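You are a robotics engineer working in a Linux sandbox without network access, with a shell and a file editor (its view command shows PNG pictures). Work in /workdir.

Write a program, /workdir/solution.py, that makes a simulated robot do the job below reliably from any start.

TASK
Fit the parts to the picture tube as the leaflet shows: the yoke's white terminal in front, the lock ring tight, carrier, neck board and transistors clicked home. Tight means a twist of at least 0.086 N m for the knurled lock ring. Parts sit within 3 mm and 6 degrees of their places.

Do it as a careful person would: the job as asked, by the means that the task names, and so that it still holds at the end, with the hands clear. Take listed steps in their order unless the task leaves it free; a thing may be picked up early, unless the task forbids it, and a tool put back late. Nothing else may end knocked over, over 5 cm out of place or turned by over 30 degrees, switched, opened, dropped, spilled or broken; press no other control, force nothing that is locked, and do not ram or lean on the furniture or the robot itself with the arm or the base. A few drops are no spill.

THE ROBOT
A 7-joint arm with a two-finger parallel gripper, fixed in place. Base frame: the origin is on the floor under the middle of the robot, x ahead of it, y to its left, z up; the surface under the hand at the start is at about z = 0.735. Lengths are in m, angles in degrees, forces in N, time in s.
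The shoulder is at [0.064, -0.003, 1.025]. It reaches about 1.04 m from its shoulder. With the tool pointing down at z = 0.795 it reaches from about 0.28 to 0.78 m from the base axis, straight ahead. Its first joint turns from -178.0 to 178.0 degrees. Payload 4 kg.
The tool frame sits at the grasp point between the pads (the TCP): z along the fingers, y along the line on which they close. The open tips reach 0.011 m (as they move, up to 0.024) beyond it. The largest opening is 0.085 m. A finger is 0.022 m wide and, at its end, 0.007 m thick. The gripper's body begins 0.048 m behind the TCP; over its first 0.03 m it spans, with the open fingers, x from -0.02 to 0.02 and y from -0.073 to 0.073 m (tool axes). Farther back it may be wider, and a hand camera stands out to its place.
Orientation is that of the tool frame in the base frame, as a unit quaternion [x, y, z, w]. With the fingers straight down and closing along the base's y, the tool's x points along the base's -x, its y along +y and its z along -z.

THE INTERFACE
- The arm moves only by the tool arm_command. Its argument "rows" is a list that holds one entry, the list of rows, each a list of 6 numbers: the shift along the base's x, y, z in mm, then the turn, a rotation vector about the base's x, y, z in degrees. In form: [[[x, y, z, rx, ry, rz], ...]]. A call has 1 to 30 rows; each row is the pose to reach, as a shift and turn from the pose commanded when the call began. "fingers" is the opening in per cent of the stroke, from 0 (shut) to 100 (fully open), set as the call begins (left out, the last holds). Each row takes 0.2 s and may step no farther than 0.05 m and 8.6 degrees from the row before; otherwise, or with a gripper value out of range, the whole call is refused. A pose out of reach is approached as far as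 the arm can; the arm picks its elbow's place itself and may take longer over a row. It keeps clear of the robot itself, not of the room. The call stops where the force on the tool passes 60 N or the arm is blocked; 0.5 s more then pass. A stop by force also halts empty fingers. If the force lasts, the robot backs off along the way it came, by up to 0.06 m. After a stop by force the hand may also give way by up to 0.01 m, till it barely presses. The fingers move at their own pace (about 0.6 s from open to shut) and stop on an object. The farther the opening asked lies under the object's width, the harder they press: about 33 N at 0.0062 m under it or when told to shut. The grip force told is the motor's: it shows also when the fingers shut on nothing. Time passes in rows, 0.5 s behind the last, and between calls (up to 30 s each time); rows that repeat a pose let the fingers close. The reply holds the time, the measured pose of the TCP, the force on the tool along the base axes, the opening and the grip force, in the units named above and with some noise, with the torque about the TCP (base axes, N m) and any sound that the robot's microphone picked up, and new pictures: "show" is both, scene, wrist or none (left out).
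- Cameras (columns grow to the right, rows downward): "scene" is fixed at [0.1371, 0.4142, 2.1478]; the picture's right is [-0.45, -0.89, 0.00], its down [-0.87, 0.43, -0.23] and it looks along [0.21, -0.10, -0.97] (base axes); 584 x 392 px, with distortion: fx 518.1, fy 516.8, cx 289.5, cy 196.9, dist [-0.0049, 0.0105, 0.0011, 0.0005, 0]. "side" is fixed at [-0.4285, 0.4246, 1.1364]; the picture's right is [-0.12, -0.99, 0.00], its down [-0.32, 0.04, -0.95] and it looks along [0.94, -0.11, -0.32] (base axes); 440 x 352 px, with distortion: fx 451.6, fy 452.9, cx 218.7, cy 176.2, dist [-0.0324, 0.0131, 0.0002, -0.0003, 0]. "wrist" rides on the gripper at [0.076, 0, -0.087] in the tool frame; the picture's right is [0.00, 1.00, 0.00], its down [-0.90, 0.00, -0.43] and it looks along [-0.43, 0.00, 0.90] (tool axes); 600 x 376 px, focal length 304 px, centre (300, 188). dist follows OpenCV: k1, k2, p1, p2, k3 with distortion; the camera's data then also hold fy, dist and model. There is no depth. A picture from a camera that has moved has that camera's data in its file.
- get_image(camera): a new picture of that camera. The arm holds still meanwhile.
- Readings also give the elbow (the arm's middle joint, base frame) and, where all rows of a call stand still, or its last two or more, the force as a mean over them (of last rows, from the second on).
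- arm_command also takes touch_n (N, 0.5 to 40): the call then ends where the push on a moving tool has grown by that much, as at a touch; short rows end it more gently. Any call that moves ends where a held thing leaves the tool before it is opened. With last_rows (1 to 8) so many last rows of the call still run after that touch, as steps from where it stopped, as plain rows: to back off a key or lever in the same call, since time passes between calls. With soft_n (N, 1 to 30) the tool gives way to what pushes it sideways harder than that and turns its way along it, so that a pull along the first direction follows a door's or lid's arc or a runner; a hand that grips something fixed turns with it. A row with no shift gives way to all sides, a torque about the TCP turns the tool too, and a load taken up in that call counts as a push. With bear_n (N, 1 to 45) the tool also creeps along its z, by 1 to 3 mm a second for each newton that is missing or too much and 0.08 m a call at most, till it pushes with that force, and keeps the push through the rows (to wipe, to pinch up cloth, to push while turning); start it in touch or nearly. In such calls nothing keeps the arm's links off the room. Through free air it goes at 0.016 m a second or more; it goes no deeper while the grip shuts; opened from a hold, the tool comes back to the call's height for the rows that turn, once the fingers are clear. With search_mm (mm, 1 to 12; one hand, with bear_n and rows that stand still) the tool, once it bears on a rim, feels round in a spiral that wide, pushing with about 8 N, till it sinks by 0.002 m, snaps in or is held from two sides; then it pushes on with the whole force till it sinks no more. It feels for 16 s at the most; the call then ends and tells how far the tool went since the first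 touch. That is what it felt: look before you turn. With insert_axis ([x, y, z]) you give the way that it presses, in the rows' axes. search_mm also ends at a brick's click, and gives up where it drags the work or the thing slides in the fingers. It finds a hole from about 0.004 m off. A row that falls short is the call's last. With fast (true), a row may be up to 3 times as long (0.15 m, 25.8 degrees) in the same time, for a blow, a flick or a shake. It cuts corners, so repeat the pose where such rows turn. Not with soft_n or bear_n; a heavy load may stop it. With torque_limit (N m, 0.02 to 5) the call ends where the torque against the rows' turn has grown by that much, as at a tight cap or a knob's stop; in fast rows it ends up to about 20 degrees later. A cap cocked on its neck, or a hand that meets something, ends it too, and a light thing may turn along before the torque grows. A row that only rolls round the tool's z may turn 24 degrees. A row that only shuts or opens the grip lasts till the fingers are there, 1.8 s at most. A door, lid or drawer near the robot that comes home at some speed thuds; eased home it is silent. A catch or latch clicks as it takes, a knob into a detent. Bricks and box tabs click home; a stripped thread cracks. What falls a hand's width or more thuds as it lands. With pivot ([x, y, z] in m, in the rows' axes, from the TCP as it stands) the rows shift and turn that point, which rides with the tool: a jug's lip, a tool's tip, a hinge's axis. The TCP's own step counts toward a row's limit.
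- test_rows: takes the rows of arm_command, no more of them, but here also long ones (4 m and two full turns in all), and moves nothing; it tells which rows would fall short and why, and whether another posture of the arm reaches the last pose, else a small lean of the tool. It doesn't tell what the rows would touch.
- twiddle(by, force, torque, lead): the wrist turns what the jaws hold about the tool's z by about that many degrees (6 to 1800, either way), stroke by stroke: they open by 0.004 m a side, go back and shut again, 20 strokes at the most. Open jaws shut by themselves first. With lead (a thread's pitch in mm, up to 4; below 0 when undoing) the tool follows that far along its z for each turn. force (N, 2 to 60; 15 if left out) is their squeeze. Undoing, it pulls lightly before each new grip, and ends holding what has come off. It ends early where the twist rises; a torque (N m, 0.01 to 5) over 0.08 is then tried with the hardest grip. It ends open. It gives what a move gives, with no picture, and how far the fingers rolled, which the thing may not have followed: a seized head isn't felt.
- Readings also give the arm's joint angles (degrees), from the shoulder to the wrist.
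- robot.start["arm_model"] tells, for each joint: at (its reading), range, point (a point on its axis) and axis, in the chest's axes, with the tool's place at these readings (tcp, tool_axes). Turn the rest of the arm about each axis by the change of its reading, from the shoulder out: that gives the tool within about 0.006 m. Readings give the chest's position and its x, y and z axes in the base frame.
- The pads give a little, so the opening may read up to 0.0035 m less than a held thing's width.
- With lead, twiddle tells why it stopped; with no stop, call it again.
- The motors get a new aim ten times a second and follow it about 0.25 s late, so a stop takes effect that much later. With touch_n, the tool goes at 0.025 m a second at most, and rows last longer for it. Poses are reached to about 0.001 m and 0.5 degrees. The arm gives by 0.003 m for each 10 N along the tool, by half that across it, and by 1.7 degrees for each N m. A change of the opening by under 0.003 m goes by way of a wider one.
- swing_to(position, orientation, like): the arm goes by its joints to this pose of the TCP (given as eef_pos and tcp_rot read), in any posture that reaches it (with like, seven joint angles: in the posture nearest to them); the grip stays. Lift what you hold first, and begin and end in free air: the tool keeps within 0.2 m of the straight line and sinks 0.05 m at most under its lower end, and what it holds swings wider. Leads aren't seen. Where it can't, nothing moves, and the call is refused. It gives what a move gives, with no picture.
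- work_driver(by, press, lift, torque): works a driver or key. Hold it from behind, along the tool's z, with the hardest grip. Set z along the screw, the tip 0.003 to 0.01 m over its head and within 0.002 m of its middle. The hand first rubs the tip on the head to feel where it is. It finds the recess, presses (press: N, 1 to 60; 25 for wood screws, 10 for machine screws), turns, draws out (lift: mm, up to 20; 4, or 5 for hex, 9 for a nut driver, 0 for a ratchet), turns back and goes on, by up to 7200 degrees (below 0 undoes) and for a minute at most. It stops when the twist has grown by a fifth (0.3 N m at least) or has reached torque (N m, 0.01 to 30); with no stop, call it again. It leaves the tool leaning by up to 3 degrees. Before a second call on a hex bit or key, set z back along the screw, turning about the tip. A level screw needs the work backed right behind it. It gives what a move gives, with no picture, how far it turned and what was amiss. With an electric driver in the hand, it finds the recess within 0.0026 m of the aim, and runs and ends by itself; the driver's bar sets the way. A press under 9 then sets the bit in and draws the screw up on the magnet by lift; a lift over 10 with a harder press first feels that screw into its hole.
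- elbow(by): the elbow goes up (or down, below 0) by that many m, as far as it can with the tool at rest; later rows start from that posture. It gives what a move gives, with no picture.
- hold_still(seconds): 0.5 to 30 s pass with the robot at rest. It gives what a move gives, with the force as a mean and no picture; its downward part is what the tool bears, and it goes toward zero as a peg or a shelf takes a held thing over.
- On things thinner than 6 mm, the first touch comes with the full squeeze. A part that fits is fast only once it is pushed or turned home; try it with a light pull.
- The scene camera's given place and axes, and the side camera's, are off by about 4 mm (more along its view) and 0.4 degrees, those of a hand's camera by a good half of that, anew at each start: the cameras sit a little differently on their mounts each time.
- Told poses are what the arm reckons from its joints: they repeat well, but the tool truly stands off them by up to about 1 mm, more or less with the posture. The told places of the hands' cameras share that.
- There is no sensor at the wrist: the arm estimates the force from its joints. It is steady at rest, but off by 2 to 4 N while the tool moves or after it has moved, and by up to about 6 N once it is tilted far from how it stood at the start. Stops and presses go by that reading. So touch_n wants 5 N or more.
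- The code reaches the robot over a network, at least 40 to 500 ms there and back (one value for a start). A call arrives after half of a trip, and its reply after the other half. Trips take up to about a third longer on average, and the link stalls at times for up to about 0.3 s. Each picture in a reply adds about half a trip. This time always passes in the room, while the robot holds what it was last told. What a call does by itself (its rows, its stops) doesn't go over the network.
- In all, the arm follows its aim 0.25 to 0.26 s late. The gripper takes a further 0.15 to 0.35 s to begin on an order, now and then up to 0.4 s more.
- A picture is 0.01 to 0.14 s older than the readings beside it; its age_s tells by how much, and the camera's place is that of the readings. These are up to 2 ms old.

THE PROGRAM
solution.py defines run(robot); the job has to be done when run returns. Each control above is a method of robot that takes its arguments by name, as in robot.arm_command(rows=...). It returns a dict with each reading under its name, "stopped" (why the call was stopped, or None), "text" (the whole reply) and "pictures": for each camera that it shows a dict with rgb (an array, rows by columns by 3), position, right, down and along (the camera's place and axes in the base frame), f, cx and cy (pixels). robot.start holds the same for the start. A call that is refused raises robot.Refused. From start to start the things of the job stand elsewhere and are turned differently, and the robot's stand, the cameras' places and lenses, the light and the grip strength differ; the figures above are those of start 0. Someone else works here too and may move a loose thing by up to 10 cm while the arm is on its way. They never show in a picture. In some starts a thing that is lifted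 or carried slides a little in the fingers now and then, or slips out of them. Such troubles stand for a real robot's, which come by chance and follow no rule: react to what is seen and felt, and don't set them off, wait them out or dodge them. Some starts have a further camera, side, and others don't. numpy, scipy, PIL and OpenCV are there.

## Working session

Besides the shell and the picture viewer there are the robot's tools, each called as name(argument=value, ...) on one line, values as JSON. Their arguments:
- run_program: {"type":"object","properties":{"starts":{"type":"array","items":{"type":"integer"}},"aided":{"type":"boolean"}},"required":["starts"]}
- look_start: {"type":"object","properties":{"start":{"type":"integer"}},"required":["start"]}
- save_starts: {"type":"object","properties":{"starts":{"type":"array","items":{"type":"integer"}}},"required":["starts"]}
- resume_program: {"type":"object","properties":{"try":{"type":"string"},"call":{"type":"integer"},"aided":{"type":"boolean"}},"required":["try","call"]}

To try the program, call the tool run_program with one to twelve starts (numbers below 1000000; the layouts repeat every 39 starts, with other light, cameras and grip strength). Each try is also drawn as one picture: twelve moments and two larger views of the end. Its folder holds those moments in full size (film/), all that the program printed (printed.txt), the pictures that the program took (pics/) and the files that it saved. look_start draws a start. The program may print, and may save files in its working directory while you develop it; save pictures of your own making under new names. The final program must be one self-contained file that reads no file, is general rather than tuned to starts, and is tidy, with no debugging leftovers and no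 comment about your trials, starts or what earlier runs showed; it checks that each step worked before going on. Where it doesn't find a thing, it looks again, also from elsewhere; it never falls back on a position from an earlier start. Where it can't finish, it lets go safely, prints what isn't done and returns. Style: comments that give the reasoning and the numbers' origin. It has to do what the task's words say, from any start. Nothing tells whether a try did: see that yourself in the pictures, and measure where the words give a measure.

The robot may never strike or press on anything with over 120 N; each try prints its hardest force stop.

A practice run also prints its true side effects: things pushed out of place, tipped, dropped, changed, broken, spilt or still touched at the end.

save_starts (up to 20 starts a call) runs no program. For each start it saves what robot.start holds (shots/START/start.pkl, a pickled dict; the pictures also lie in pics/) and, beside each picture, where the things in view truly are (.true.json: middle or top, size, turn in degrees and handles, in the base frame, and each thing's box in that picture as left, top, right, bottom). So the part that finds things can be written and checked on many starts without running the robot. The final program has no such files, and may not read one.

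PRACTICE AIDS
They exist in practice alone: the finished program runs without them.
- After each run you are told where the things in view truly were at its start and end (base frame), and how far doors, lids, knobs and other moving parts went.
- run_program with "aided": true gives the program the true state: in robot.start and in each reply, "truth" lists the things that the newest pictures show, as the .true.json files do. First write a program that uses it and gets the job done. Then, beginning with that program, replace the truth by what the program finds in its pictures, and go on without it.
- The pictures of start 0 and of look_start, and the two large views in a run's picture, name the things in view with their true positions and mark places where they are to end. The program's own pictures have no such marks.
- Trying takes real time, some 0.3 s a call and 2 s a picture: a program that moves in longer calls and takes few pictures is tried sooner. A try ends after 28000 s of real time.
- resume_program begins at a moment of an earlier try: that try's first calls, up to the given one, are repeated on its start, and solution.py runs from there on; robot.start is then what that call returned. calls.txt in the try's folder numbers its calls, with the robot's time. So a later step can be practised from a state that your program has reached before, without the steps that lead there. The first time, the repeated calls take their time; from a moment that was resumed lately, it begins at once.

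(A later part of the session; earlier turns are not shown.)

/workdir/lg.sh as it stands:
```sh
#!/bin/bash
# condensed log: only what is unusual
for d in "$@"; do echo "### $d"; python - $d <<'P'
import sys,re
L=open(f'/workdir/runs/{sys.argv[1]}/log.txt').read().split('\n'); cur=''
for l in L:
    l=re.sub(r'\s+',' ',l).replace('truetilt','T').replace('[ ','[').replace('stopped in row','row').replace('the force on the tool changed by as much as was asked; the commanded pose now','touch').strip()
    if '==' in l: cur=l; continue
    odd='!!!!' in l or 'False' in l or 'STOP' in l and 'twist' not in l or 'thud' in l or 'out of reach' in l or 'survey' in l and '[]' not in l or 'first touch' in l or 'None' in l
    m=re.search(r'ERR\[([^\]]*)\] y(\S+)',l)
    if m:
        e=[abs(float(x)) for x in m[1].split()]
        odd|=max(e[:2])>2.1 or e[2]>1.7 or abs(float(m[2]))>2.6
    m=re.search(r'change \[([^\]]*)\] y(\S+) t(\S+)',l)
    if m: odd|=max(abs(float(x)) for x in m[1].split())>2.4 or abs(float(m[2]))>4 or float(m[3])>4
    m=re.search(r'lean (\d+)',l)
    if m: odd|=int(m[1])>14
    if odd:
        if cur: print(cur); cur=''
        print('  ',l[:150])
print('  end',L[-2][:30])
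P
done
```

```bash
cd /workdir; ./lg.sh 016_start10 016_start15 016_start32 016_start27 | head -150
```

```text
### 016_start10
   43.5 survey: missing ['clamp']
112.5 == clamp
   128.7 plan w40.8 lean 60 roll 70 inpart [3.4 -4. 26.6] y-90.0 t20.0
   164.5 locate#15 10 [291.2 -252.2 746. ] y-177.0 t0.0 0.07 [0.07, 0.07, 0.08, 0.11] ERR[-144. -135.4 15. ] y55.0 T 35
   164.5 locate#15 60 [221.7 -280.5 746. ] y-177.0 t0.0 0.0 [0.0, 0.04, 0.0, 0.01] ERR[-213.5 -163.6 15. ] y55.0 T 35
   170.6 > out of reach, approached as far as the arm can: row 15 (row 15: the arm would meet the robot's body; short by 0.007 m and 0.0 degrees)
   170.6 !!!! clamp: a pose was out of reach
   190.4 plan w34 lean 26 roll -17 inpart [2.1 -0. 26.4] y180.0 t10.0
   226.8 locate#19 10 [431.9 -117. 744.9] y128.4 t37.0 0.66 [0.4, 0.7, 0.76, 0.23, 0.25] ERR[-3.3 -0.1 13.9] y0.4 T 35
   226.8 plan w34 lean 28 roll -55 inpart [1.9 0.8 26.4] y-156.0 t10.0
   226.8 plan w34 lean 28 roll -55 inpart [1.9 0.8 26.4] y-156.0 t10.0
   233.1 locate#20 10 [432.1 -116.6 745. ] y126.6 t37.3 0.66 [0.76, 0.53, 0.76, 0.27, 0.26] ERR[-3.1 0.3 14. ] y-1.4 T 35
   233.1 plan w34 lean 28 roll -56 inpart [1.9 0.8 26.4] y-156.0 t10.0
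   253.2 in_hand#21 True change [-0.1 0.8 0. ] y-12.0 t2.2 [0.54, 0.57] ERR[0.4 0.1 1.7] y-0.2 T 4
278.8 == carrier
   278.8 plan w28.8 lean 19 roll -100 inpart [-0. -0. 50.8] y15.0 t0.0
   284.3 locate#26 10 [-254.9 47.2 728.8] y45.2 t27.9 0.26 [0.11, 0.13, 0.14, 0.36, 0.21] ERR[-522.6 107. -17.2] y0.2 T 0
   284.3 locate#26 60 [-255.4 47.6 727.7] y44.5 t26.7 0.22 [0.09, 0.14, 0.32, 0.14] ERR[-523.1 107.5 -18.3] y-0.5 T 0
   359.7 > STOP row 30: touch lies on the r w 28.9 F [-1.6, 0.6, 1.0]
364.6 == black magnet ring
   368.5 > out of reach, approached as far as the arm can: row 13 (row 13: joint 1 at its end (1 is at the shoulder); short by 0.006 m and 0.0 degrees)
   368.5 !!!! black magnet ring: a pose was out of reach
   369.6 > out of reach, approached as far as the arm can: row 2 (row 2: joint 1 at its end (1 is at the shoulder); short by 0.007 m and 0.0 degrees)
   369.6 !!!! Stopped: a pose was out of reach. Not done: black magnet ring, black magnet ring, white spacer, red magnet ring, red magnet ring, white spa
  end  369.6 !!!! Stopped: a pose wa
### 016_start15
103.3 == clamp
   103.3 plan w34 lean 30 roll 23 inpart [-5.9 2.6 27.2] y-24.0 t30.0
   113.0 locate#12 10 [490.7 49.6 735. ] y95.3 t0.0 0.6 [0.66, 0.69, 0.62, 0.68, 0.14] ERR[-0.3 2.3 0. ] y1.3 T 0
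   113.0 plan w34 lean 30 roll 21 inpart [-5.9 2.6 27.2] y-24.0 t30.0
199.2 == black magnet ring
   203.8 locate#21 10 [-310. 35.1 763.8] y0.3 t0.0 0.65 [0.66, 0.65] ERR[0.4 -2.3 -0.2] y0.3 T 0
632.0 == neck board
   632.0 plan w66 lean 15 roll 33 inpart [0. -4.6 23.9] y90.0 t15.0
   637.1 plan w66 lean 15 roll 33 inpart [0. -4.6 23.9] y90.0 t15.0
663.6 == red transistor
   672.0 locate#58 10 [365.2 -32.7 751.9] y179.8 t0.0 0.58 [0.49, 0.3, 0.61, 0.51, 0.37] ERR[1.2 2.6 -0.1] y-0.2 T 0
713.0 == green transistor
   718.6 locate#62 10 [364.7 -105.6 752. ] y-179.6 t0.0 0.61 [0.61] ERR[0.7 2.5 -0. ] y0.2 T 0
745.3 == blue transistor
   745.3 plan w12 lean 20 roll 72 inpart [-12.1 0. 44.6] y-0.0 t20.0
  end  843.2   inspect#71 True [ 0.2
### 016_start32
39.5 == yoke
   85.2 > STOP row 8: the held thing left the tool; the commanded pose is now the measured one w 0.0 F [-1.4, 3.2, 2.2]
   85.2 !!!! yoke: row 8: the held thing left the tool; the commanded pose is now the measured one
179.4 == clamp
   179.4 plan w34 lean 30 roll -46 inpart [5.9 2.6 27.2] y-156.0 t30.0
   186.3 locate#18 10 [290.3 124.8 749.4] y-179.1 t9.1 0.47 [0.56, 0.57, 0.49, 0.49, 0.14] ERR[-1.8 -0.9 3.4] y3.9 T 0
   186.3 plan w34 lean 22 roll -41 inpart [5.9 2.6 27.2] y-156.0 t30.0
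   214.0 in_hand#19 True change [1.1 -1.4 2. ] y-0.4 t9.8 [0.28, 0.49] ERR[0.6 0.7 7.1] y5.0 T 11
   223.1 in_hand#20 True change [-1.4 2.1 0. ] y-3.0 t0.2 [0.43, 0.45] ERR[0.5 -0.2 1.8] y1.6 T 1
   237.2 !!!! clamp: it needs a new grip
388.8 == black magnet ring
   412.4 in_hand#40 True change [-1.4 0.4 -0.1] y9.0 t1.4 [0.32, 0.33] ERR[0.7 -1.7 -1.9] y-0.3 T 0
480.2 == red magnet ring
   516.4 > STOP row 22: touch lies on the r w 42.1 F [0.4, -0.7, 2.7]
   519.3 in_hand#54 True change [-0.7 0.1 0.3] y-0.1 t19.1 [0.22, 0.5] ERR[0.2 -1.2 5.9] y-0.2 T 16
534.6 == red magnet ring
   555.5 in_hand#59 True change [-1.7 -0. -0.2] y-9.0 t1.6 [0.31, 0.32] ERR[0.1 -1.4 -2.2] y-0.3 T 0
   568.0 > STOP row 22: touch lies on the r w 41.3 F [-1.6, -2.8, 4.2]
   570.8 in_hand#61 True change [2.8 -0.1 -4. ] y-1.0 t13.7 [0.32, 0.44] ERR[-0.2 1.1 9.3] y0.9 T 15
   572.9 in_hand#62 True change [-1.1 0.2 0.4] y0.0 t0.7 [0.49, 0.52] ERR[0.3 -0.5 2.4] y-0.1 T 2
   582.0 in_hand#63 True change [-0.2 0.1 0.1] y0.0 t0.8 [0.53, 0.58] ERR[0.4 -0.8 2.3] y-0.1 T 2
871.1 == neck board
   871.1 plan w66 lean 15 roll 32 inpart [-0. -1.7 23.9] y90.0 t15.0
   876.4 plan w66 lean 15 roll 33 inpart [-0. -1.7 23.9] y90.0 t15.0
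   906.9 > STOP row 13: touch lies on the r w 65.9 F [-1.4, 0.0, 3.9]
964.8 == green transistor
   964.8 plan None
   969.8 locate#87 10 [364.7 -109.5 752. ] y9.1 t0.0 0.28 [0.3, 0.27, 0.37, 0.23, 0.22] ERR[0.3 0.3 -0. ] y9.3 T 0
   1003.8 > STOP row 11: touch lies on the r w 12.1 F [0.4, 0.5, 2.8]
1012.0 == blue transistor
   1012.0 plan None
   1034.7 plan None
   1087.5 plan w12 lean 15 roll 69 inpart [9.2 0. 44.3] y-0.0 t15.0
   1144.9 plan None
   1198.2 plan None
   1267.5 > STOP row 12: touch lies on the r w 12.1 F [-1.0, 0.2, 3.1]
  end 1275.7   inspect#111 True [ 0.
### 016_start27
42.7 == yoke
   76.9 locate#8 10 [183.5 -76.2 746. ] y-32.9 t0.0 0.01 [0.01, 0.01, 0.01, 0.03] ERR[19.5 -57.9 -0. ] y0.1 T 0
   98.4 > heard: thud
   98.4 > STOP row 9: the held thing left the tool; the commanded pose is now the measured one w 0.0 F [-0.7, -0.5, -0.4]
   98.4 !!!! yoke: row 9: the held thing left the tool; the commanded pose is now the measured one
191.1 == clamp
   191.1 plan None
   198.9 locate#17 10 [242.3 184.7 763.1] y-84.1 t87.3 0.48 [0.33, 0.39, 0.15, 0.58, 0.58] ERR[244.3 311.3 17.1] y-3.1 T 0
   205.8 plan None
   205.8 plan None
   212.6 locate#19 10 [242.8 188.4 764.5] y-87.1 t88.3 0.52 [0.52, 0.52, 0.15, 0.6, 0.62] ERR[244.8 315. 18.5] y-6.1 T 0
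   212.6 plan None
   212.6 plan None
   215.1 locate#20 10 [242.7 189.2 766.1] y-86.4 t88.0 0.53 [0.63, 0.63, 0.18, 0.61, 0.63] ERR[244.6 315.7 20.1] y-5.4 T 0
   215.1 plan None
   215.1 plan None
   217.7 locate#21 10 [242.8 189.6 769.1] y-86.6 t88.1 0.54 [0.64, 0.64, 0.17, 0.62, 0.63] ERR[244.8 316.2 23.1] y-5.6 T 0
   217.7 plan None
   217.7 plan None
   220.3 locate#22 10 [243. 188.7 765.1] y-87.5 t88.5 0.53 [0.62, 0.62, 0.17, 0.62, 0.63] ERR[245. 315.2 19.1] y-6.5 T 0
   220.3 plan None
   220.3 plan None
   223.1 locate#23 10 [242.3 189.3 766.7] y-85.9 t87.7 0.53 [0.61, 0.63, 0.15, 0.61, 0.62] ERR[244.3 315.8 20.7] y-4.9 T 0
   223.1 plan None
   223.1 plan None
   225.6 locate#24 10 [243. 189.9 769.5] y-87.1 t88.4 0.45 [0.56, 0.55, 0.16, 0.59, 0.55] ERR[245. 316.5 23.5] y-6.1 T 0
   225.6 plan None
   225.6 plan None
   228.0 locate#25 10 [242.8 188.6 763.9] y-87.2 t88.2 0.53 [0.62, 0.62, 0.16, 0.61, 0.63] ERR[244.7 315.2 17.9] y-6.2 T 0
   228.0 plan None
   228.0 !!!! clamp: no grip was found
   231.0 plan None
   232.6 locate#26 10 [242.8 189.1 765.9] y-86.7 t88.0 0.49 [0.59, 0.59, 0.17, 0.58, 0.59] ERR[244.8 315.7 19.9] y-5.7 T 0
   232.6 plan None
   232.6 plan None
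   235.3 locate#27 10 [243. 189.8 768.7] y-86.7 t88.1 0.54 [0.64, 0.64, 0.18, 0.63, 0.64] ERR[245. 316.4 22.7] y-5.7 T 0
   235.3 plan None
   235.3 plan None
   238.1 locate#28 10 [243. 189.4 768.5] y-87.3 t88.5 0.53 [0.63, 0.63, 0.15, 0.62, 0.63] ERR[245. 316. 22.5] y-6.3 T 0
   238.1 plan None
   238.1 plan None
   240.7 locate#29 10 [242.7 188.7 765.7] y-87.2 t88.4 0.53 [0.62, 0.62, 0.16, 0.61, 0.63] ERR[244.7 315.3 19.7] y-6.2 T 0
   240.7 plan None
   240.7 plan None
   243.3 locate#30 10 [242.9 188.9 765.6] y-86.7 t88.1 0.49 [0.59, 0.59, 0.15, 0.58, 0.55] ERR[244.8 315.5 19.6] y-5.7 T 0
   243.3 plan None
   243.3 plan None
   245.9 locate#31 10 [242.9 189.6 768.4] y-86.5 t88.1 0.53 [0.63, 0.63, 0.16, 0.61, 0.63] ERR[244.8 316.2 22.4] y-5.5 T 0
   245.9 plan None
   245.9 plan None
   248.5 locate#32 10 [243.1 189.1 767.9] y-87.2 t88.4 0.53 [0.63, 0.63, 0.16, 0.61, 0.63] ERR[245. 315.6 21.9] y-6.2 T 0
   248.5 plan None
   248.5 plan None
   251.1 locate#33 10 [243.1 189.3 768. ] y-87.1 t88.3 0.52 [0.63, 0.62, 0.16, 0.61, 0.62] ERR[245.1 315.9 22. ] y-6.1 T 0
   251.1 plan None
   251.1 !!!! clamp: no grip was found
   254.1 plan None
   255.7 locate#34 10 [242.7 189.1 766.7] y-86.8 t88.2 0.53 [0.63, 0.63, 0.18, 0.61, 0.63] ERR[244.7 315.6 20.7] y-5.8 T 0
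   255.7 plan None
   255.7 plan None
   258.3 locate#35 10 [242.9 189.3 766.9] y-87.0 t88.3 0.54 [0.62, 0.61, 0.17, 0.68, 0.64] ERR[244.9 315.9 20.9] y-6.0 T 0
   258.3 plan None
   258.3 plan None
   260.9 locate#36 10 [242.3 189.9 769.3] y-85.9 t87.9 0.53 [0.63, 0.63, 0.14, 0.61, 0.62] ERR[244.3 316.4 23.3] y-4.9 T 0
   260.9 plan None
   260.9 plan None
   263.5 locate#37 10 [243.2 188.5 764.6] y-88.5 t88.9 0.51 [0.55, 0.56, 0.19, 0.59, 0.61] ERR[245.2 315. 18.6] y-7.5 T 0
   263.5 plan NoneException ignored on flushing sys.stdout:
BrokenPipeError: [Errno 32] Broken pipe
```

```bash
cd /workdir && ls && wc -l src/*.py && cat build.sh && cat src/10_base.py src/20_models.py
```

```text
build.sh
cal1.py
dv.py
e1.py
e2.py
e3.py
e4.py
e5.py
e6.py
e7.py
explib.py
final.py
fitlib.py
lg.sh
m2.py
pics
probe.py
runs
shots
solution.py
src
start0
t1.py
t2.py
t3.py
t4.py
t5.py
t6.py
t7.py
t8.py
t9.py
tmp
tools.py
v1.py
   70 src/10_base.py
  219 src/20_models.py
  396 src/30_vision.py
  160 src/40_arm.py
  457 src/50_job.py
   96 src/dev.py
 1398 total
#!/bin/bash
cd /workdir
cat src/[0-9]*.py > final.py
if [ "$1" = dev ]; then cat final.py src/dev.py > solution.py; elif [ "$1" = final ]; then cp final.py solution.py; fi
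python -c "import final"
"""Fit yoke, clamp, carrier, rings, neck board and transistors to the picture tube.

Every part is described as a few boxes and pipes.  Fitting the edges of such a model to the wrist
camera's pictures tells where the part lies, how it sits in the fingers and how it sits on the tube.
Lengths are in mm and angles in degrees; a pose is a 4 x 4 matrix.  The tube's frame has its origin on
the floor under the neck, x to the robot's right and y away from the robot, so "in front" is -y.
"""
from collections import namedtuple
from dataclasses import dataclass
from functools import cached_property
from itertools import product

import cv2
import numpy as np
from scipy.spatial.transform import Rotation

norm, inv = np.linalg.norm, np.linalg.inv


# ---------------------------------------------------------------------------------------- geometry

def pose(place=(0, 0, 0), turn=(0, 0, 0)):
    """The pose at a place, turned by a rotation vector."""
    matrix = np.eye(4)
    matrix[:3, :3] = Rotation.from_rotvec(turn, degrees=True).as_matrix()
    matrix[:3, 3] = place
    return matrix


def spin(angle):
    return pose(turn=(0, 0, angle))


def raised(matrix, by):
    return pose((0, 0, by)) @ matrix


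def turn_of(matrix):
    return Rotation.from_matrix(matrix[:3, :3]).as_rotvec(degrees=True)


def yaw_of(matrix):
    return np.degrees(np.arctan2(matrix[1, 0], matrix[0, 0]))


def tilt_of(matrix):
    return np.degrees(np.arccos(np.clip(matrix[2, 2], -1, 1)))


def wrap(angle, period=360):
    return (angle + period / 2) % period - period / 2


def moved(matrix, points):
    return np.asarray(points, float) @ matrix[:3, :3].T + matrix[:3, 3]


def unit(vectors):
    return vectors / (norm(vectors, axis=-1, keepdims=True) + 1e-12)


def steps(half, step):
    """Values a step apart from -half to half, with 0 among them."""
    return np.arange(-(half // step), half // step + 1) * step


def grid(*axes):
    return np.stack(np.meshgrid(*axes, indexing="ij"), -1).reshape(-1, len(axes)).astype(float)


# ------------------------------------------------------------------------------------------ shapes

# A box has no bore; a pipe stands on the z axis and has one (0 for a rod).  A solid that is not
# sharp only stands in for a curved surface: it hides what is behind it but has no edges to look for.
Solid = namedtuple("Solid", "low high bore colour sharp")


def box(colour, x, y, z, sharp=True):
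    """x, y and z are spans; a single number is a span of that half width about 0."""
    low, high = np.array([span if np.ndim(span) else (-span, span) for span in (x, y, z)], float).T
    return Solid(low, high, None, colour, sharp)


def pipe(colour, bore, radius, z, sharp=True):
    return box(colour, radius, radius, z, sharp)._replace(bore=bore)


def chord(eye, rays, radius):
    """How far along each ray it enters and leaves an endless cylinder about the z axis."""
    a = (rays[:, :2] ** 2).sum(1) + 1e-12
    b = rays[:, :2] @ eye[:2]
    square = b * b - a * (eye[:2] @ eye[:2] - radius ** 2)
    half = np.where(square > 0, np.sqrt(np.abs(square)), -1e6)
    return (-b - half) / a, (-b + half) / a


class Shape:
    def __init__(self, *solids, spacing=2.0):
        self.solids = solids
        self.low = np.min([s.low for s in solids], 0)
        self.high = np.max([s.high for s in solids], 0)
        self.middle = (self.low + self.high) / 2
        self.spacing = spacing

    def along(self, low, high):
        count = max(1, int((high - low) / self.spacing))
        return low + (np.arange(count) + 0.5) * (high - low) / count

    @cached_property
    def edges(self):
        """Points on all rims and box edges, and the edges' directions there."""
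        points, directions = [], []
        for s in (s for s in self.solids if s.sharp):
            ends = np.transpose([s.low, s.high])
            if s.bore is None:
                for axis in range(3):
                    points.append(grid(*[self.along(*ends[k]) if k == axis else ends[k] for k in range(3)]))
                    directions.append(np.tile(np.eye(3)[axis], (len(points[-1]), 1)))
                continue
            for radius, z in product({s.bore, s.high[0]} - {0}, ends[2]):
                a = self.along(0, 2 * np.pi * radius) / radius
                points.append(np.stack([radius * np.cos(a), radius * np.sin(a), 0 * a + z], 1))
                directions.append(np.stack([-np.sin(a), np.cos(a), 0 * a], 1))
        return np.concatenate(points), np.concatenate(directions)

    def cast(self, eye, rays):
        """For each unit ray: the distance to the first solid, that solid's colour and which face is hit."""
        depth, colour, face = np.full(len(rays), 1e6), np.full(len(rays), "", "U8"), np.zeros(len(rays), int)
        slope = 1 / np.where(np.abs(rays) < 1e-9, 1e-9, rays).T
        for s in self.solids:
            a, b = (s.low - eye)[:, None] * slope, (s.high - eye)[:, None] * slope
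            near, far = np.minimum(a, b), np.maximum(a, b)
            if s.bore is not None:
                near[:2], far[:2] = chord(eye, rays, s.high[0])
            enter, side = near.max(0), near.argmax(0)
            if s.bore:
                first, last = chord(eye, rays, s.bore)
                hollow = (first < enter) & (enter < last)
                enter, side = np.where(hollow, last, enter), np.where(hollow, 3, side)
            hit = (enter < far.min(0)) & (enter < depth)
            depth[hit], colour[hit], face[hit] = enter[hit], s.colour, side[hit]
        return depth, colour, face

    @cached_property
    def body(self):
        """The round solids, without the tab, lug or terminal."""
        return Shape(*[s for s in self.solids if s.bore is not None])

    def outline(self, eye):
        """The edge points that an eye sees, their directions and their weights.

        An edge shows where two rays that pass just either side of it meet different things.  A crease
        within one colour depends on the light, so it counts less.
        """
        points, directions = ([part] for part in self.edges)
        distance = norm(eye[:2])
        for s in self.solids:
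            if s.sharp and s.bore is not None and distance > s.high[0]:
                for a in np.arctan2(eye[1], eye[0]) + np.arccos(s.high[0] / distance) * np.array([1, -1]):
                    points.append(grid([s.high[0] * np.cos(a)], [s.high[0] * np.sin(a)], self.along(s.low[2], s.high[2])))
                    directions.append(np.tile([0.0, 0, 1], (len(points[-1]), 1)))
        points, directions = np.concatenate(points), np.concatenate(directions)
        aside = 0.005 * unit(np.cross(directions, points - eye))
        both = self.cast(eye, unit(np.concatenate([points + aside, points - aside]) - eye))
        depth, colour, face = (values.reshape(2, -1) for values in both)
        step = (colour[0] != colour[1]) | (np.abs(depth[0] - depth[1]) > 0.8)
        weight = np.where(step, 1.0, 0.7 * (face[0] != face[1]))
        seen = (weight > 0) & (np.abs(depth - norm(points - eye, axis=1)).min(0) < 1.5)
        return points[seen], directions[seen], weight[seen]

    def patches(self, eye):
        """Points spread over the faces that an eye sees, and their colours."""
        spots = self.low + np.random.default_rng(0).random((500, 3)) * (self.high - self.low)
        rays = unit(spots - eye)
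        depth, colour, _ = self.cast(eye, rays)
        hit = colour != ""
        return eye + rays[hit] * depth[hit, None], colour[hit]

    def gap(self, points):
        """How far each point is from the nearest solid (0 inside); bores count as filled."""
        gaps = []
        for s in self.solids:
            out = np.maximum(np.maximum(s.low - points, points - s.high), 0)
            if s.bore is not None:
                out[:, 0], out[:, 1] = np.maximum(norm(points[:, :2], axis=1) - s.high[0], 0), 0
            gaps.append(norm(out, axis=1))
        return np.min(gaps, 0)


# Heights above the floor and all sizes below were measured in calibrated pictures of the wrist camera.
BENCH, MAT, PEG_BOARD, NECK_TOP = 735, 746, 754, 951

CRADLE = [box("cradle", 99.4, 82.4, (750.5, 766.4)), box("glass", 84, 68, (766, 790), False)]
NECK = [pipe("glass", 0, 11.3, (838, 939.7)), box("black", 5.35, 3.85, (940, NECK_TOP))]
TUBE = Shape(*CRADLE, *NECK, spacing=3)
MAT_SHAPE = Shape(box("mat", 430, 190, (BENCH, MAT)), spacing=12)
# These three are only there to keep the hand off.
FUNNEL = Shape(box("glass", 84, 68, (766, 800)), box("glass", 62, 52, (800, 820)), pipe("glass", 0, 35, (820, 836)))
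TABLE = Shape(box("wood", 2000, 2000, (0, BENCH)))
LEAFLET = Shape(box("white", 430, (0, 30), (0, 300)))

YOKE = Shape(pipe("cream", 22, 32, (2, 5)),
             *[pipe("copper", 11.5, 28 - 1.2 * k, (5 + 4.7 * k, 9.7 + 4.7 * k), False) for k in range(4)],
             pipe("black", 11.5, 23, (23.7, 42.6)), pipe("cream", 11.5, 21, (42.6, 46)),
             box("white", 12, (-27, -22), (26.5, 39.5)))
CLAMP = Shape(pipe("metal", 11.6, 17, (0, 10)), box("metal", (15, 23.8), 3.3, (0, 10)),
              box("metal", (18.5, 23.5), (-7, -3.3), (2.5, 7.5), False), spacing=1.5)
CARRIER = Shape(pipe("cream", 11.5, 21, (0, 4)), pipe("cream", 11.5, 14.4, (4, 39)), pipe("cream", 11.5, 13.2, (39, 42)))
SPACER = Shape(pipe("white", 14.8, 21, (0, 3)))
LOCK_RING = Shape(pipe("orange", 14.8, 21, (0, 10)))
BOARD = Shape(box("board", 33, 26, (10.4, 12)), pipe("black", 0, 11, (0, 10.4), False),
              box("black", 14.5, (16, 24), (12, 21.3)),
              *[box("black", (x - 6.55, x + 6.55), (-10.1, -1.9), (12, 18.2)) for x in (-22, 0, 22)],
              *[box(colour, (x - 8, x + 8), (-24, -18), (12, 12.1))
                for colour, x in (("red", -22), ("green", 0), ("blue", 22))])


def magnet_ring(colour):
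    return Shape(pipe(colour, 14.8, 21, (0, 3)),
                 *[box(colour, 3.75, y, (0, 3)) for y in ((-27, -20), (20, 27))], spacing=1.5)


def transistor(colour):
    """Four fins on a web; the plug under them is 6 mm long."""
    fins = [box(colour, (x - 0.75, x + 0.75), 5.9, (6, 26)) for x in np.linspace(-6.2, 6.2, 4)]
    return Shape(*fins, box(colour, 6.2, 2.2, (6, 26)), box(colour, 4.5, 2, (0, 6), False), spacing=1.5)


# ------------------------------------------------------------------------------------------- parts

# heading: where the camera's side of the hand points in the part's frame (the fingers close across it);
# middle: the x of the point midway between the pads; cost: how much less sure this grip is.
Grip = namedtuple("Grip", "heading width middle cost")


def grips(width, headings, play=(0,), middle=0, cost=0):
    return [Grip(heading + side * off, width, middle, cost + off / 4)
            for heading in headings for off in play for side in ({1, -1} if off else {1})]


@dataclass(eq=False)
class Part:
    name: str
    shape: Shape
    seat: tuple  # where its foot belongs in the tube's frame
    period: int  # it looks the same after a turn by this much; 0 if round
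    grips: list
    tips: tuple  # the fingertips' height over its foot, best first; the last serves on the tube
    level: float = MAT  # the height of its foot as laid out
    holder: Shape = None  # what it is laid out on, if not the mat
    clicks: bool = False
    angular: bool = False

    @property
    def marked(self):
        """Whether it is round but for a mark (a tab, lug or terminal) that alone tells its turn."""
        return self.period and not self.angular

    def spread(self, across, along, tilt, turn):
        """A spread for fit; a mark is too small to turn a round part by, which is left to best_turn."""
        return [across, across, along, tilt, tilt, turn if self.angular else 0.01]


def leaflet():
    """The parts in the leaflet's order.  Each shape is drawn the way round that the leaflet shows."""
    all_round = range(0, 360, 15)
    peg = Shape(box("wood", 36, 46, (-18, -10)), pipe("wood", 0, 17, (-10, 3)))
    foam = Shape(box("foam", 19, 19, (-6, 5.6)))
    # The play of a grip is how far the hand can turn before a pad 22 wide meets the tab, lug or terminal.
    parts = [Part("yoke", YOKE, (0, 0, 838), 360, grips(46, (90, 270), (0, 15, 30)), (36, 38.5, 43.3)),
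             Part("clamp", CLAMP, (0, 0, 884), 360,
                  grips(34, (0, 180), (0, 12, 24)) + grips(40.8, (90, 270), (0, 8), 3.4, 15), (1.5, 3.5, 5.5)),
             Part("carrier", CARRIER, (0, 0, 894), 0, grips(28.8, all_round), (27, 31), clicks=True)]
    shapes = {colour: magnet_ring(colour) for colour in ("black", "red", "blue")} | {"white": SPACER}
    for k, colour in enumerate("black black white red red white blue blue".split()):
        name, period, holds = ("spacer", 0, grips(42, all_round)) if colour == "white" \
            else ("magnet ring", 180, grips(42, (90, 270), (0, 12, 24, 36)))
        parts.append(Part(f"{colour} {name}", shapes[colour], (0, 0, 898 + 3 * k), period, holds,
                          (-3.5, -2, 0.8), 764, peg))
    # The lock ring first rests on the start of its thread, 6 above the last ring.
    parts.append(Part("lock ring", LOCK_RING, (0, 0, 928), 0, grips(42, all_round), (2, 4)))
    parts.append(Part("neck board", BOARD, (0, 0, 942), 360, grips(52, (0, 180)) + grips(66, (90, 270), cost=10),
                      (4, 6), clicks=True, angular=True))
    for colour, x in (("red", -22), ("green", 0), ("blue", 22)):
        parts.append(Part(f"{colour} transistor", transistor(colour), (x, -6, 954.5), 180,
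                          grips(12, (0, 180)) + grips(14, (90, 270), cost=10), (12, 15, 18), 752, foam, True, True))
    return parts
```

```bash
cd /workdir && cat src/30_vision.py
```

```text
# ------------------------------------------------------------------------------------------ vision

SURE, LIKELY = 0.5, 0.22  # merits: a part in plain view gets 0.5 to 0.85, a blurred or faint one less
FAINT = 4.0  # the slope, in levels a pixel, at which an edge stands out from the grain of a picture

# Hue as log(red / green) and log(blue / green) with grey at 0, then the range of log brightness.  All are
# taken relative to the mat in the same camera, which cancels the light's and the camera's cast.
COLOURS = {"mat": (-0.14, 0.15, -1.2, 0.3), "cradle": (-0.25, -0.15, -1.8, -0.2), "glass": (0, 0, -1.6, 0),
           "black": (0.04, -0.02, -3, -0.7), "white": (0, 0, -0.9, 1), "cream": (0.02, -0.07, -1.4, 1),
           "metal": (0.04, -0.04, -1.5, 1), "copper": (0.43, -0.33, -2, -0.6), "board": (0.3, -0.47, -1.6, 0),
           "orange": (0.45, -0.6, -1.8, 0.1), "red": (0.92, -0.07, -2.2, 0), "green": (-0.5, -0.5, -2.4, -0.2),
           "blue": (-0.28, 0.62, -2.2, 0)}


def fingertip(opening):
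    """How far the fingertips reach beyond the TCP; the linkage draws them back as it opens."""
    return np.interp(opening, [0, 12, 28, 42, 52, 66, 85], [24.1, 24.3, 23.9, 22.6, 20.6, 17.7, 11.3])


def lookup(image, pixels):
    """The image's values at any array of pixels, interpolated; 0 outside."""
    flat = np.asarray(pixels, np.float32).reshape(-1, 2)
    padded = np.resize(flat, (len(flat) // 512 + 1, 512, 2))
    values = cv2.remap(image, padded, None, cv2.INTER_LINEAR).reshape(-1, *image.shape[2:])
    return values[:len(flat)].reshape(*np.shape(pixels)[:-1], *image.shape[2:])


class Lens:
    """What is learnt about the wrist camera: how it sits off its told place, and its colour cast."""

    def __init__(self):
        self.offset = np.eye(4)
        self.mat_colour = np.array([105.0, 120, 135])


class View:
    """One picture of the wrist camera."""

    def __init__(self, picture, tool, opening, lens):
        self.rgb, self.focal = picture["rgb"], picture["f"]
        self.centre = np.array([picture["cx"], picture["cy"]]) - 0.5  # pixel middles lie at half numbers
        axes = np.stack([picture["right"], picture["down"], picture["along"]], 1)
        self.told = pose(np.array(picture["position"]) * 1000, Rotation.from_matrix(axes).as_rotvec(degrees=True))
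        self.tool, self.opening, self.lens = tool, opening, lens
        self.maps = {}

    @property
    def camera(self):
        return self.told @ self.lens.offset

    def pixels(self, points):
        camera = self.camera
        local = (points - camera[:3, 3]) @ camera[:3, :3]
        return local[..., :2] / np.maximum(local[..., 2:], 1) * self.focal + self.centre

    def on_level(self, pixels, height):
        """Where the rays through these pixels meet a level plane."""
        camera = self.camera
        rays = np.insert((pixels - self.centre) / self.focal, 2, 1, axis=-1) @ camera[:3, :3].T
        return camera[:3, 3] + rays * (height - camera[2, 3]) / np.minimum(rays[..., 2:], -1e-3)

    def eye(self, place):
        return moved(inv(place), self.camera[:3, 3])

    @cached_property
    def smooth(self):
        # The root evens out the contrast of edges in light and in shade.
        return cv2.GaussianBlur(16 * np.sqrt(self.rgb.astype(np.float32) + 4), (0, 0), 0.7)

    @cached_property
    def tones(self):
        """Each pixel's hue and brightness, in the measure of COLOURS."""
        logs = np.log((cv2.GaussianBlur(self.rgb, (0, 0), 0.7) + 10.0) / (self.lens.mat_colour + 10))
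        return np.dstack([logs[..., ::2] - logs[..., 1:2] + COLOURS["mat"][:2], logs.mean(2)])

    @cached_property
    def fingers(self):
        """A mask of the fingers, their links and the picture's margin."""
        mask = np.ones(self.rgb.shape[:2], np.uint8)
        mask[3:-3, 3:-3] = 0
        half, tip = self.opening / 2, fingertip(self.opening)
        for side in (1, -1):
            pad = grid([-11.5, 11.5], [half - 1, half + 8], [tip + 1, tip - 38])
            links = np.concatenate([grid([-14, 14], [half - 1, half + 20], [tip - 36]), grid([-20, 20], [8, 73], [-48])])
            back = grid([-11.5, 11.5], [half + 8, half + 15], [tip - 22, tip - 38])
            for corners in (np.concatenate([pad, back]), links):
                pixels = self.pixels(moved(self.tool, corners * [1, side, 1]))
                cv2.fillConvexPoly(mask, cv2.convexHull(np.round(pixels).astype(np.int32)), 1)
        return 1 - mask.astype(np.float32)

    @cached_property
    def slopes(self):
        """At each pixel the cosine and sine of twice the slope's direction, faded where there is no clear edge."""
        dx, dy = (cv2.Sobel(self.smooth, -1, *order) / 8 for order in ((1, 0), (0, 1)))
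        xx, yy, xy = (cv2.GaussianBlur((a * b).sum(2), (0, 0), 0.6) for a, b in ((dx, dx), (dy, dy), (dx, dy)))
        return np.dstack([xx - yy, 2 * xy]) / (xx + yy + FAINT ** 2)[..., None]

    def grain(self, pixels, normals, blur):
        """From 1 where a clear edge runs across the normal to -1 where one runs along it."""
        if blur not in self.maps:
            self.maps[blur] = cv2.GaussianBlur(self.slopes, (0, 0), blur + 0.01)
        x, y = normals.T
        return (lookup(self.maps[blur], pixels) * np.stack([x * x - y * y, 2 * x * y], 1)).sum(-1)

    def likeness(self, colour):
        """A map of how well each pixel suits a colour (0 to 1); shade and gloss change its strength, not its hue."""
        if colour not in self.maps:
            *hue, darkest, brightest = COLOURS[colour]
            hue, chroma, light = np.array(hue), self.tones[..., :2], self.tones[..., 2]
            strength = np.clip(chroma @ hue / (hue @ hue + 1e-6), 0.6, 1.5)
            off = norm(chroma - strength[..., None] * hue, axis=2) / (0.1 + 0.1 * norm(hue))
            beyond = np.maximum(np.maximum(darkest - light, light - brightest), 0) / 0.2
            self.maps[colour] = np.exp(-(off ** 2 + beyond ** 2) / 2).astype(np.float32)
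        return self.maps[colour]

    def shows(self, points, others=()):
        """Which points are in the picture and hidden neither by the hand nor by other (shape, place) pairs."""
        pixels = self.pixels(points)
        inside = ((pixels > 3) & (pixels < np.array(self.rgb.shape[1::-1]) - 4)).all(-1)
        local = moved(inv(self.tool), points)
        # The camera looks in between the pads, so they never hide what lies between them.
        between = (np.abs(local[:, 1]) < self.opening / 2 - 1) & (local[:, 2] > -15) & (local[:, 0] > -35)
        seen = inside & (between | (lookup(self.fingers, pixels) > 0.5))
        for shape, place in others:
            eye = self.eye(place)
            rays = moved(inv(place), points) - eye
            seen &= shape.cast(eye, unit(rays))[0] > norm(rays, axis=1) - 0.3
        return seen

    def outline(self, shape, place, others=()):
        """The shape's visible edge points (in its own frame), their weights and the edges' normals in the picture."""
        points, directions, weights = shape.outline(self.eye(place))
        seen = self.shows(moved(place, points), others)
        points, directions = points[seen], directions[seen]
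        run = self.pixels(moved(place, points + directions)) - self.pixels(moved(place, points - directions))
        # An edge seen end-on is crowded with points: weigh each by the length that it stands for.
        length = norm(run, axis=1) * norm(points - self.eye(place), axis=1) / (2 * self.focal)
        return points, weights[seen] * np.minimum(length, 1), unit(run)[:, ::-1] * [1, -1]

    def nearest_edges(self, pixels, normals, reach):
        """How far along each normal the nearest clear edge lies, and how clear it is (0 to 1)."""
        offsets = steps(reach + 1, 0.5)
        line = pixels[:, None] + offsets[:, None] * normals[:, None]
        along = normals[:, None, ::-1] * [1, -1]
        profile = sum(lookup(self.smooth, line + k * along) for k in (-1, 0, 1)) / 3
        slope, offsets = norm(profile[:, 2:] - profile[:, :-2], axis=2), offsets[2:-2]
        before, here, after = slope[:, :-2], slope[:, 1:-1], slope[:, 2:]
        clear = here ** 2 / (here ** 2 + FAINT ** 2) * ((here >= before) & (here > after))
        best = np.arange(len(pixels)), (clear * here ** 0.25 * np.exp(-(offsets / reach) ** 2)).argmax(1)
        top = 0.25 * (before - after)[best] / np.minimum((before - 2 * here + after)[best], -1e-6)
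        return offsets[best[1]] + np.clip(top, -0.25, 0.25), clear[best]


def solve(misses, spread, start):
    """Robust least squares: misses(x) gives (pixel misses, weights, scale); x is drawn to 0 within its spread."""
    x = start.copy()
    nudges = np.eye(len(x)) * 0.01
    for _ in range(3):
        miss, weight, scale = misses(x)
        slopes = np.stack([(misses(x + nudge)[0] - miss) / 0.01 for nudge in nudges], 1)
        # Neighbouring edge points err together, so each counts as if it were good to about 1 px.
        weighted = slopes.T * (weight / (1 + (miss / scale) ** 2) ** 2)
        x -= np.linalg.solve(weighted @ slopes + np.diag(spread ** -2.0), weighted @ miss + x / spread ** 2)
    return x


def fit(views, shape, start, spread, others=(), reaches=(3, 2, 1.5, 1.5), calibrate=False):
    """The place near start at which the shape's edges fall on the views' edges.

    spread tells how far it may shift (x, y, z) and turn (x, y, z) in its own frame.  With calibrate the
    camera's offset is fitted too, within 4 mm and 0.5 degrees: twice what its told place is off by.
    """
    lens, first = views[0].lens, views[0].lens.offset
    spread = np.array([*spread, *([4, 4, 4, 0.5, 0.5, 0.5] if calibrate else [])], float)
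    pivot, x = pose(shape.middle), np.zeros(len(spread))

    def place_at(x):
        if calibrate:
            lens.offset = first @ pose(x[6:9], x[9:])
        return start @ pivot @ pose(x[:3], x[3:6]) @ inv(pivot)

    for reach in reaches:
        place, matches, weights = place_at(x), [], []
        for view in views:
            points, weight, normals = view.outline(shape, place, others)
            pixels = view.pixels(moved(place, points))
            off, clear = view.nearest_edges(pixels, normals, reach)
            matches.append((view, points, pixels + off[:, None] * normals, normals))
            weights.append(weight * clear)

        def misses(x):
            place = place_at(x)
            miss = [((view.pixels(moved(place, points)) - target) * normals).sum(1)
                    for view, points, target, normals in matches]
            return np.concatenate(miss), np.concatenate(weights), 0.6 * reach

        x = solve(misses, spread, x)
    return place_at(x)


def support(views, shape, place, others=()):
    """The weight of the shape's edge points that meet an edge in the views, and the weight of all that show."""
    met = shown = 0
    for view in views:
        points, weights, normals = view.outline(shape, place, others)
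        pixels = view.pixels(moved(place, points))
        off, clear = view.nearest_edges(pixels, normals, 1.5)
        met += weights @ (np.exp(-(off / 0.9) ** 2) * np.sqrt(clear * np.maximum(view.grain(pixels, normals, 0), 0)))
        shown += weights.sum()
    return met, shown


def tint(view, shape, place, shifts, others=()):
    """How well the picture's colours suit the shape (0 to 1), for each shift of its place."""
    points, colours = shape.patches(view.eye(place))
    points = moved(place, points)
    seen = view.shows(points, others)
    shares = [lookup(view.likeness(colour), view.pixels(points[seen & (colours == colour)][:40] + shifts[:, None])).mean(1)
              for colour in sorted(set(colours[seen]))]
    return np.mean(shares, 0) if shares else np.zeros(len(shifts))


def merit(views, shape, place, others=()):
    """How sure it is (0 to 1) that the shape is at this place: it needs both its edges and its colours."""
    met, shown = support(views, shape, place, others)
    colour = np.mean([tint(view, shape, place, np.zeros((1, 3)), others)[0] for view in views])
    # The 10 keeps a sliver that shows beside a finger from passing for the whole part.
    return met / (shown + 10) * np.clip(0.2 + 1.3 * colour, 0, 1)


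def scan(view, shape, seeds, shifts, step, others=()):
    """Tries every seed pose at every shift (a grid with this step); gives each seed's best place, best first."""
    found = []
    for seed in seeds:
        points, weights, normals = view.outline(shape, seed, others)
        if len(points) < 12:
            continue
        some = slice(None, None, len(points) // 200 + 1)
        blur = round(0.4 * step * view.focal / norm(view.eye(seed) - shape.middle))
        edges = view.grain(view.pixels(moved(seed, points[some]) + shifts[:, None]), normals[some], blur)
        score = edges @ weights[some] / (weights[some].sum() + 10) + 0.3 * tint(view, shape, seed, shifts, others)
        found.append((score.max(), pose(shifts[score.argmax()]) @ seed))
    return [place for _, place in sorted(found, key=lambda entry: -entry[0])]


def best_fit(views, shape, starts, spread, others=()):
    """Fits from each start; gives the best place and its merit."""
    places = [fit(views, shape, start, spread, others) for start in starts]
    return max(((place, merit(views, shape, place, others)) for place in places),
               key=lambda entry: entry[1], default=(None, 0))


def mark_of(view, shape, place, others):
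    """The outline of what stands out from the shape's round body."""
    outline = view.outline(shape, place, others)
    return [values[shape.body.gap(outline[0]) > 0.3] for values in outline]


def best_turn(views, part, place, half, others):
    """Turns a marked part about its axis, by half at most, to where the views best bear out its mark.

    Gives that place, and its lead over any clearly different turn (a mark in plain view leads by 4 or more).
    """
    shape, sectors, fine = part.shape, steps(half, 12), np.arange(-6, 6)
    angles, evidence = sectors[:, None] + fine, np.zeros((len(sectors), len(fine)))
    turns = np.array([spin(angle)[:3, :3].T for angle in fine])
    for view, (k, sector) in product(views, enumerate(sectors)):
        turned = place @ spin(sector)
        points, weights, normals = mark_of(view, shape, turned, others)
        faces = shape.patches(view.eye(turned))[0]
        faces = faces[(shape.body.gap(faces) > 0.3) & view.shows(moved(turned, faces), others)]
        if len(points):
            pixels = view.pixels(moved(turned, points @ turns))
            # An edge that a turn only slides along itself could as well be a rim of something else.
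            telling = 0.3 + np.abs((unit(pixels[-1] - pixels[0]) * normals).sum(1))
            colour = lookup(view.likeness(shape.solids[-1].colour), view.pixels(moved(turned, faces @ turns))).mean(1) \
                if len(faces) else 1
            evidence[k] += view.grain(pixels, normals, 0.7) @ (weights * telling) * np.minimum(0.2 + 1.3 * colour, 1)
    evidence -= np.minimum(np.abs(angles) / 6, 2)  # where little shows, the turn that was expected wins
    best = angles.flat[evidence.argmax()]
    return place @ spin(best), evidence.max() - evidence[np.abs(wrap(angles - best, part.period)) > 12].max()


def sightings(view, part):
    """The spots where edges in all of the part's colours come thickest, best first."""
    shape, edges = part.shape, norm(view.slopes, axis=2) * view.fingers
    size = 0.3 * (shape.high - shape.low).max() * view.focal / (view.camera[2, 3] - part.level)
    shares = [cv2.GaussianBlur(view.likeness(colour) * edges, (0, 0), size) for colour in {s.colour for s in shape.solids}]
    density = np.prod(shares, 0) ** (1 / len(shares))
    peaks = (density == cv2.dilate(density, np.ones((int(4 * size),) * 2))) & (density > 0.005)
    pixels = np.argwhere(peaks)[np.argsort(-density[peaks]), ::-1]
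    return view.on_level(pixels, part.level + shape.middle[2])


def attitudes(part, tilt):
    """The ways that the part can lie at this tilt, near enough to each other for a fit to take over."""
    if not tilt:
        return [spin(yaw) for yaw in (range(0, part.period, 15) if part.angular else [0])]
    sides = range(0, part.period, 90) if part.angular else [0]
    return [spin(way) @ pose(turn=(tilt, 0, 0)) @ spin(side) for side in sides
            for way in range(0, 360, 15 if part.angular or tilt > 45 else 45)]


def locate(view, part, guess, reach, tilts, others):
    """Looks for a loose part within reach of a guess at its place; gives its place and the merit of that.

    One view leaves height and tilt unsure, so a place other than upright on the part's own level has to
    earn its keep: its merit is docked.
    """
    shape, step = part.shape, max(1.5, reach / 10)
    shifts, pixel = grid(steps(reach, step), steps(reach, step), [0]), view.pixels(moved(guess, shape.middle))

    def starts(tilt):
        seeds = []
        for attitude in (spin(yaw_of(guess)) @ way for way in attitudes(part, tilt)):
            middle, bottom = moved(attitude, shape.middle), moved(attitude, shape.edges[0])[:, 2].min()
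            height = MAT + middle[2] - bottom if tilt > 45 else part.level + shape.middle[2] * (not tilt)
            seeds.append(pose(view.on_level(pixel, height) - middle) @ attitude)
        return scan(view, shape, seeds, shifts, step, others)[:2]

    def consider(places, spread, docked):
        place, score = best_fit([view], shape, places, spread, others)
        if score > LIKELY and part.marked:
            turned, _ = best_turn([view], part, place, part.period / 2, others)
            place, score = best_fit([view], shape, [turned], spread, others)
        return place, score - docked

    upright, loose = part.spread(3, 0.3, 0.01, 5), part.spread(4, 5, 8, 8)
    options = [consider(starts(0), upright, 0)]
    place, score = options[0]
    if score > 0.6:
        return place, score
    if score > LIKELY / 2:
        for level in {BENCH, MAT, PEG_BOARD if part.holder else MAT} - {part.level}:
            middle = view.on_level(view.pixels(moved(place, shape.middle)), level + shape.middle[2])
            options.append(consider([pose(middle - moved(place, shape.middle)) @ place], upright, 0.12 if part.holder else 0.04))
    for places in [[guess] + [place] * (place is not None), *map(starts, tilts)]:
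        options.append(consider(places, loose, 0.18 if part.holder else 0.1))
    return max(options, key=lambda option: option[1])


def census(views, parts, tilts, others, possible):
    """Finds the parts in the views; gives a place for each one found.  possible(spot) rules spots out."""
    leads = []
    for part, view in product({part.shape: part for part in parts}.values(), views):
        spots = [spot for spot in sightings(view, part) if possible(part, spot)]
        leads += [(rank, part, view, spot) for rank, spot in enumerate(spots[:7])]
    finds = []

    def share_out(least):
        """Each part takes the best find of its shape that no better find has claimed the spot of."""
        places, spots = {}, []
        for score, shape, place in sorted(finds, key=lambda find: -find[0]):
            spot = moved(place, shape.middle)
            takers = [part for part in parts if part.shape is shape and part not in places]
            if takers and score > least and all(norm((spot - other)[:2]) > 22 for other in spots):
                places[takers[0]] = place
                spots.append(spot)
        return places, spots

    for _, part, view, spot in sorted(leads, key=lambda lead: lead[0]):
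        places, spots = share_out(SURE)
        if all(norm((spot - other)[:2]) > 25 for other in spots) \
                and any(twin.shape is part.shape and twin not in places for twin in parts):
            place, score = locate(view, part, pose(spot - part.shape.middle), 30, tilts, others)
            if score > LIKELY and possible(part, moved(place, part.shape.middle)):
                finds.append((score, part.shape, place))
    return share_out(LIKELY)[0]


def find_mat(picture):
    """The mat's rough place from the overhead camera, and how clearly it stands out.

    The mat is the one large oblong that is bluer than the wood round it.
    """
    cell = 5
    span = steps(1000, cell)
    axes = np.stack([picture["right"], picture["down"], picture["along"]])
    local = (grid(span + 400, span, [MAT]) - np.array(picture["position"]) * 1000) @ axes.T
    matrix = np.array([[picture["f"], 0, picture["cx"]], [0, picture.get("fy", picture["f"]), picture["cy"]], [0, 0, 1]])
    pixels = cv2.projectPoints(local, np.zeros(3), np.zeros(3), matrix, np.array(picture.get("dist", [0] * 5), float))[0]
    rgb = lookup(picture["rgb"].astype(np.float32), pixels.reshape(len(span), len(span), 2)) + 20
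    blue = np.clip(np.log(rgb[..., 2] / rgb[..., 0]), -0.25, 0.25)
    sizes = [np.round(2 * MAT_SHAPE.high[1::-1] / cell).astype(int) + 12 * k for k in (-1, 0, 1)]
    best = (-np.inf,)
    for yaw in range(-90, 90, 2):
        level = cv2.warpAffine(blue, cv2.getRotationMatrix2D((len(span) // 2,) * 2, -yaw, 1), blue.shape)
        sums = np.diff([cv2.boxFilter(level, -1, tuple(size), normalize=False) for size in sizes], axis=0)
        inside, outside = sums / np.diff(np.prod(sizes, 1))[:, None, None]  # two bands along the mat's edge
        i, j = np.unravel_index((inside - outside).argmax(), blue.shape)
        best = max(best, (inside[i, j] - outside[i, j], yaw, span[i], span[j]))
    contrast, yaw, x, y = best
    place = pose((400, 0, 0), (0, 0, yaw)) @ pose((x, y, 0))
    return place @ spin(180 * (place[:2, 3] @ place[:2, 1] < 0)), contrast
```

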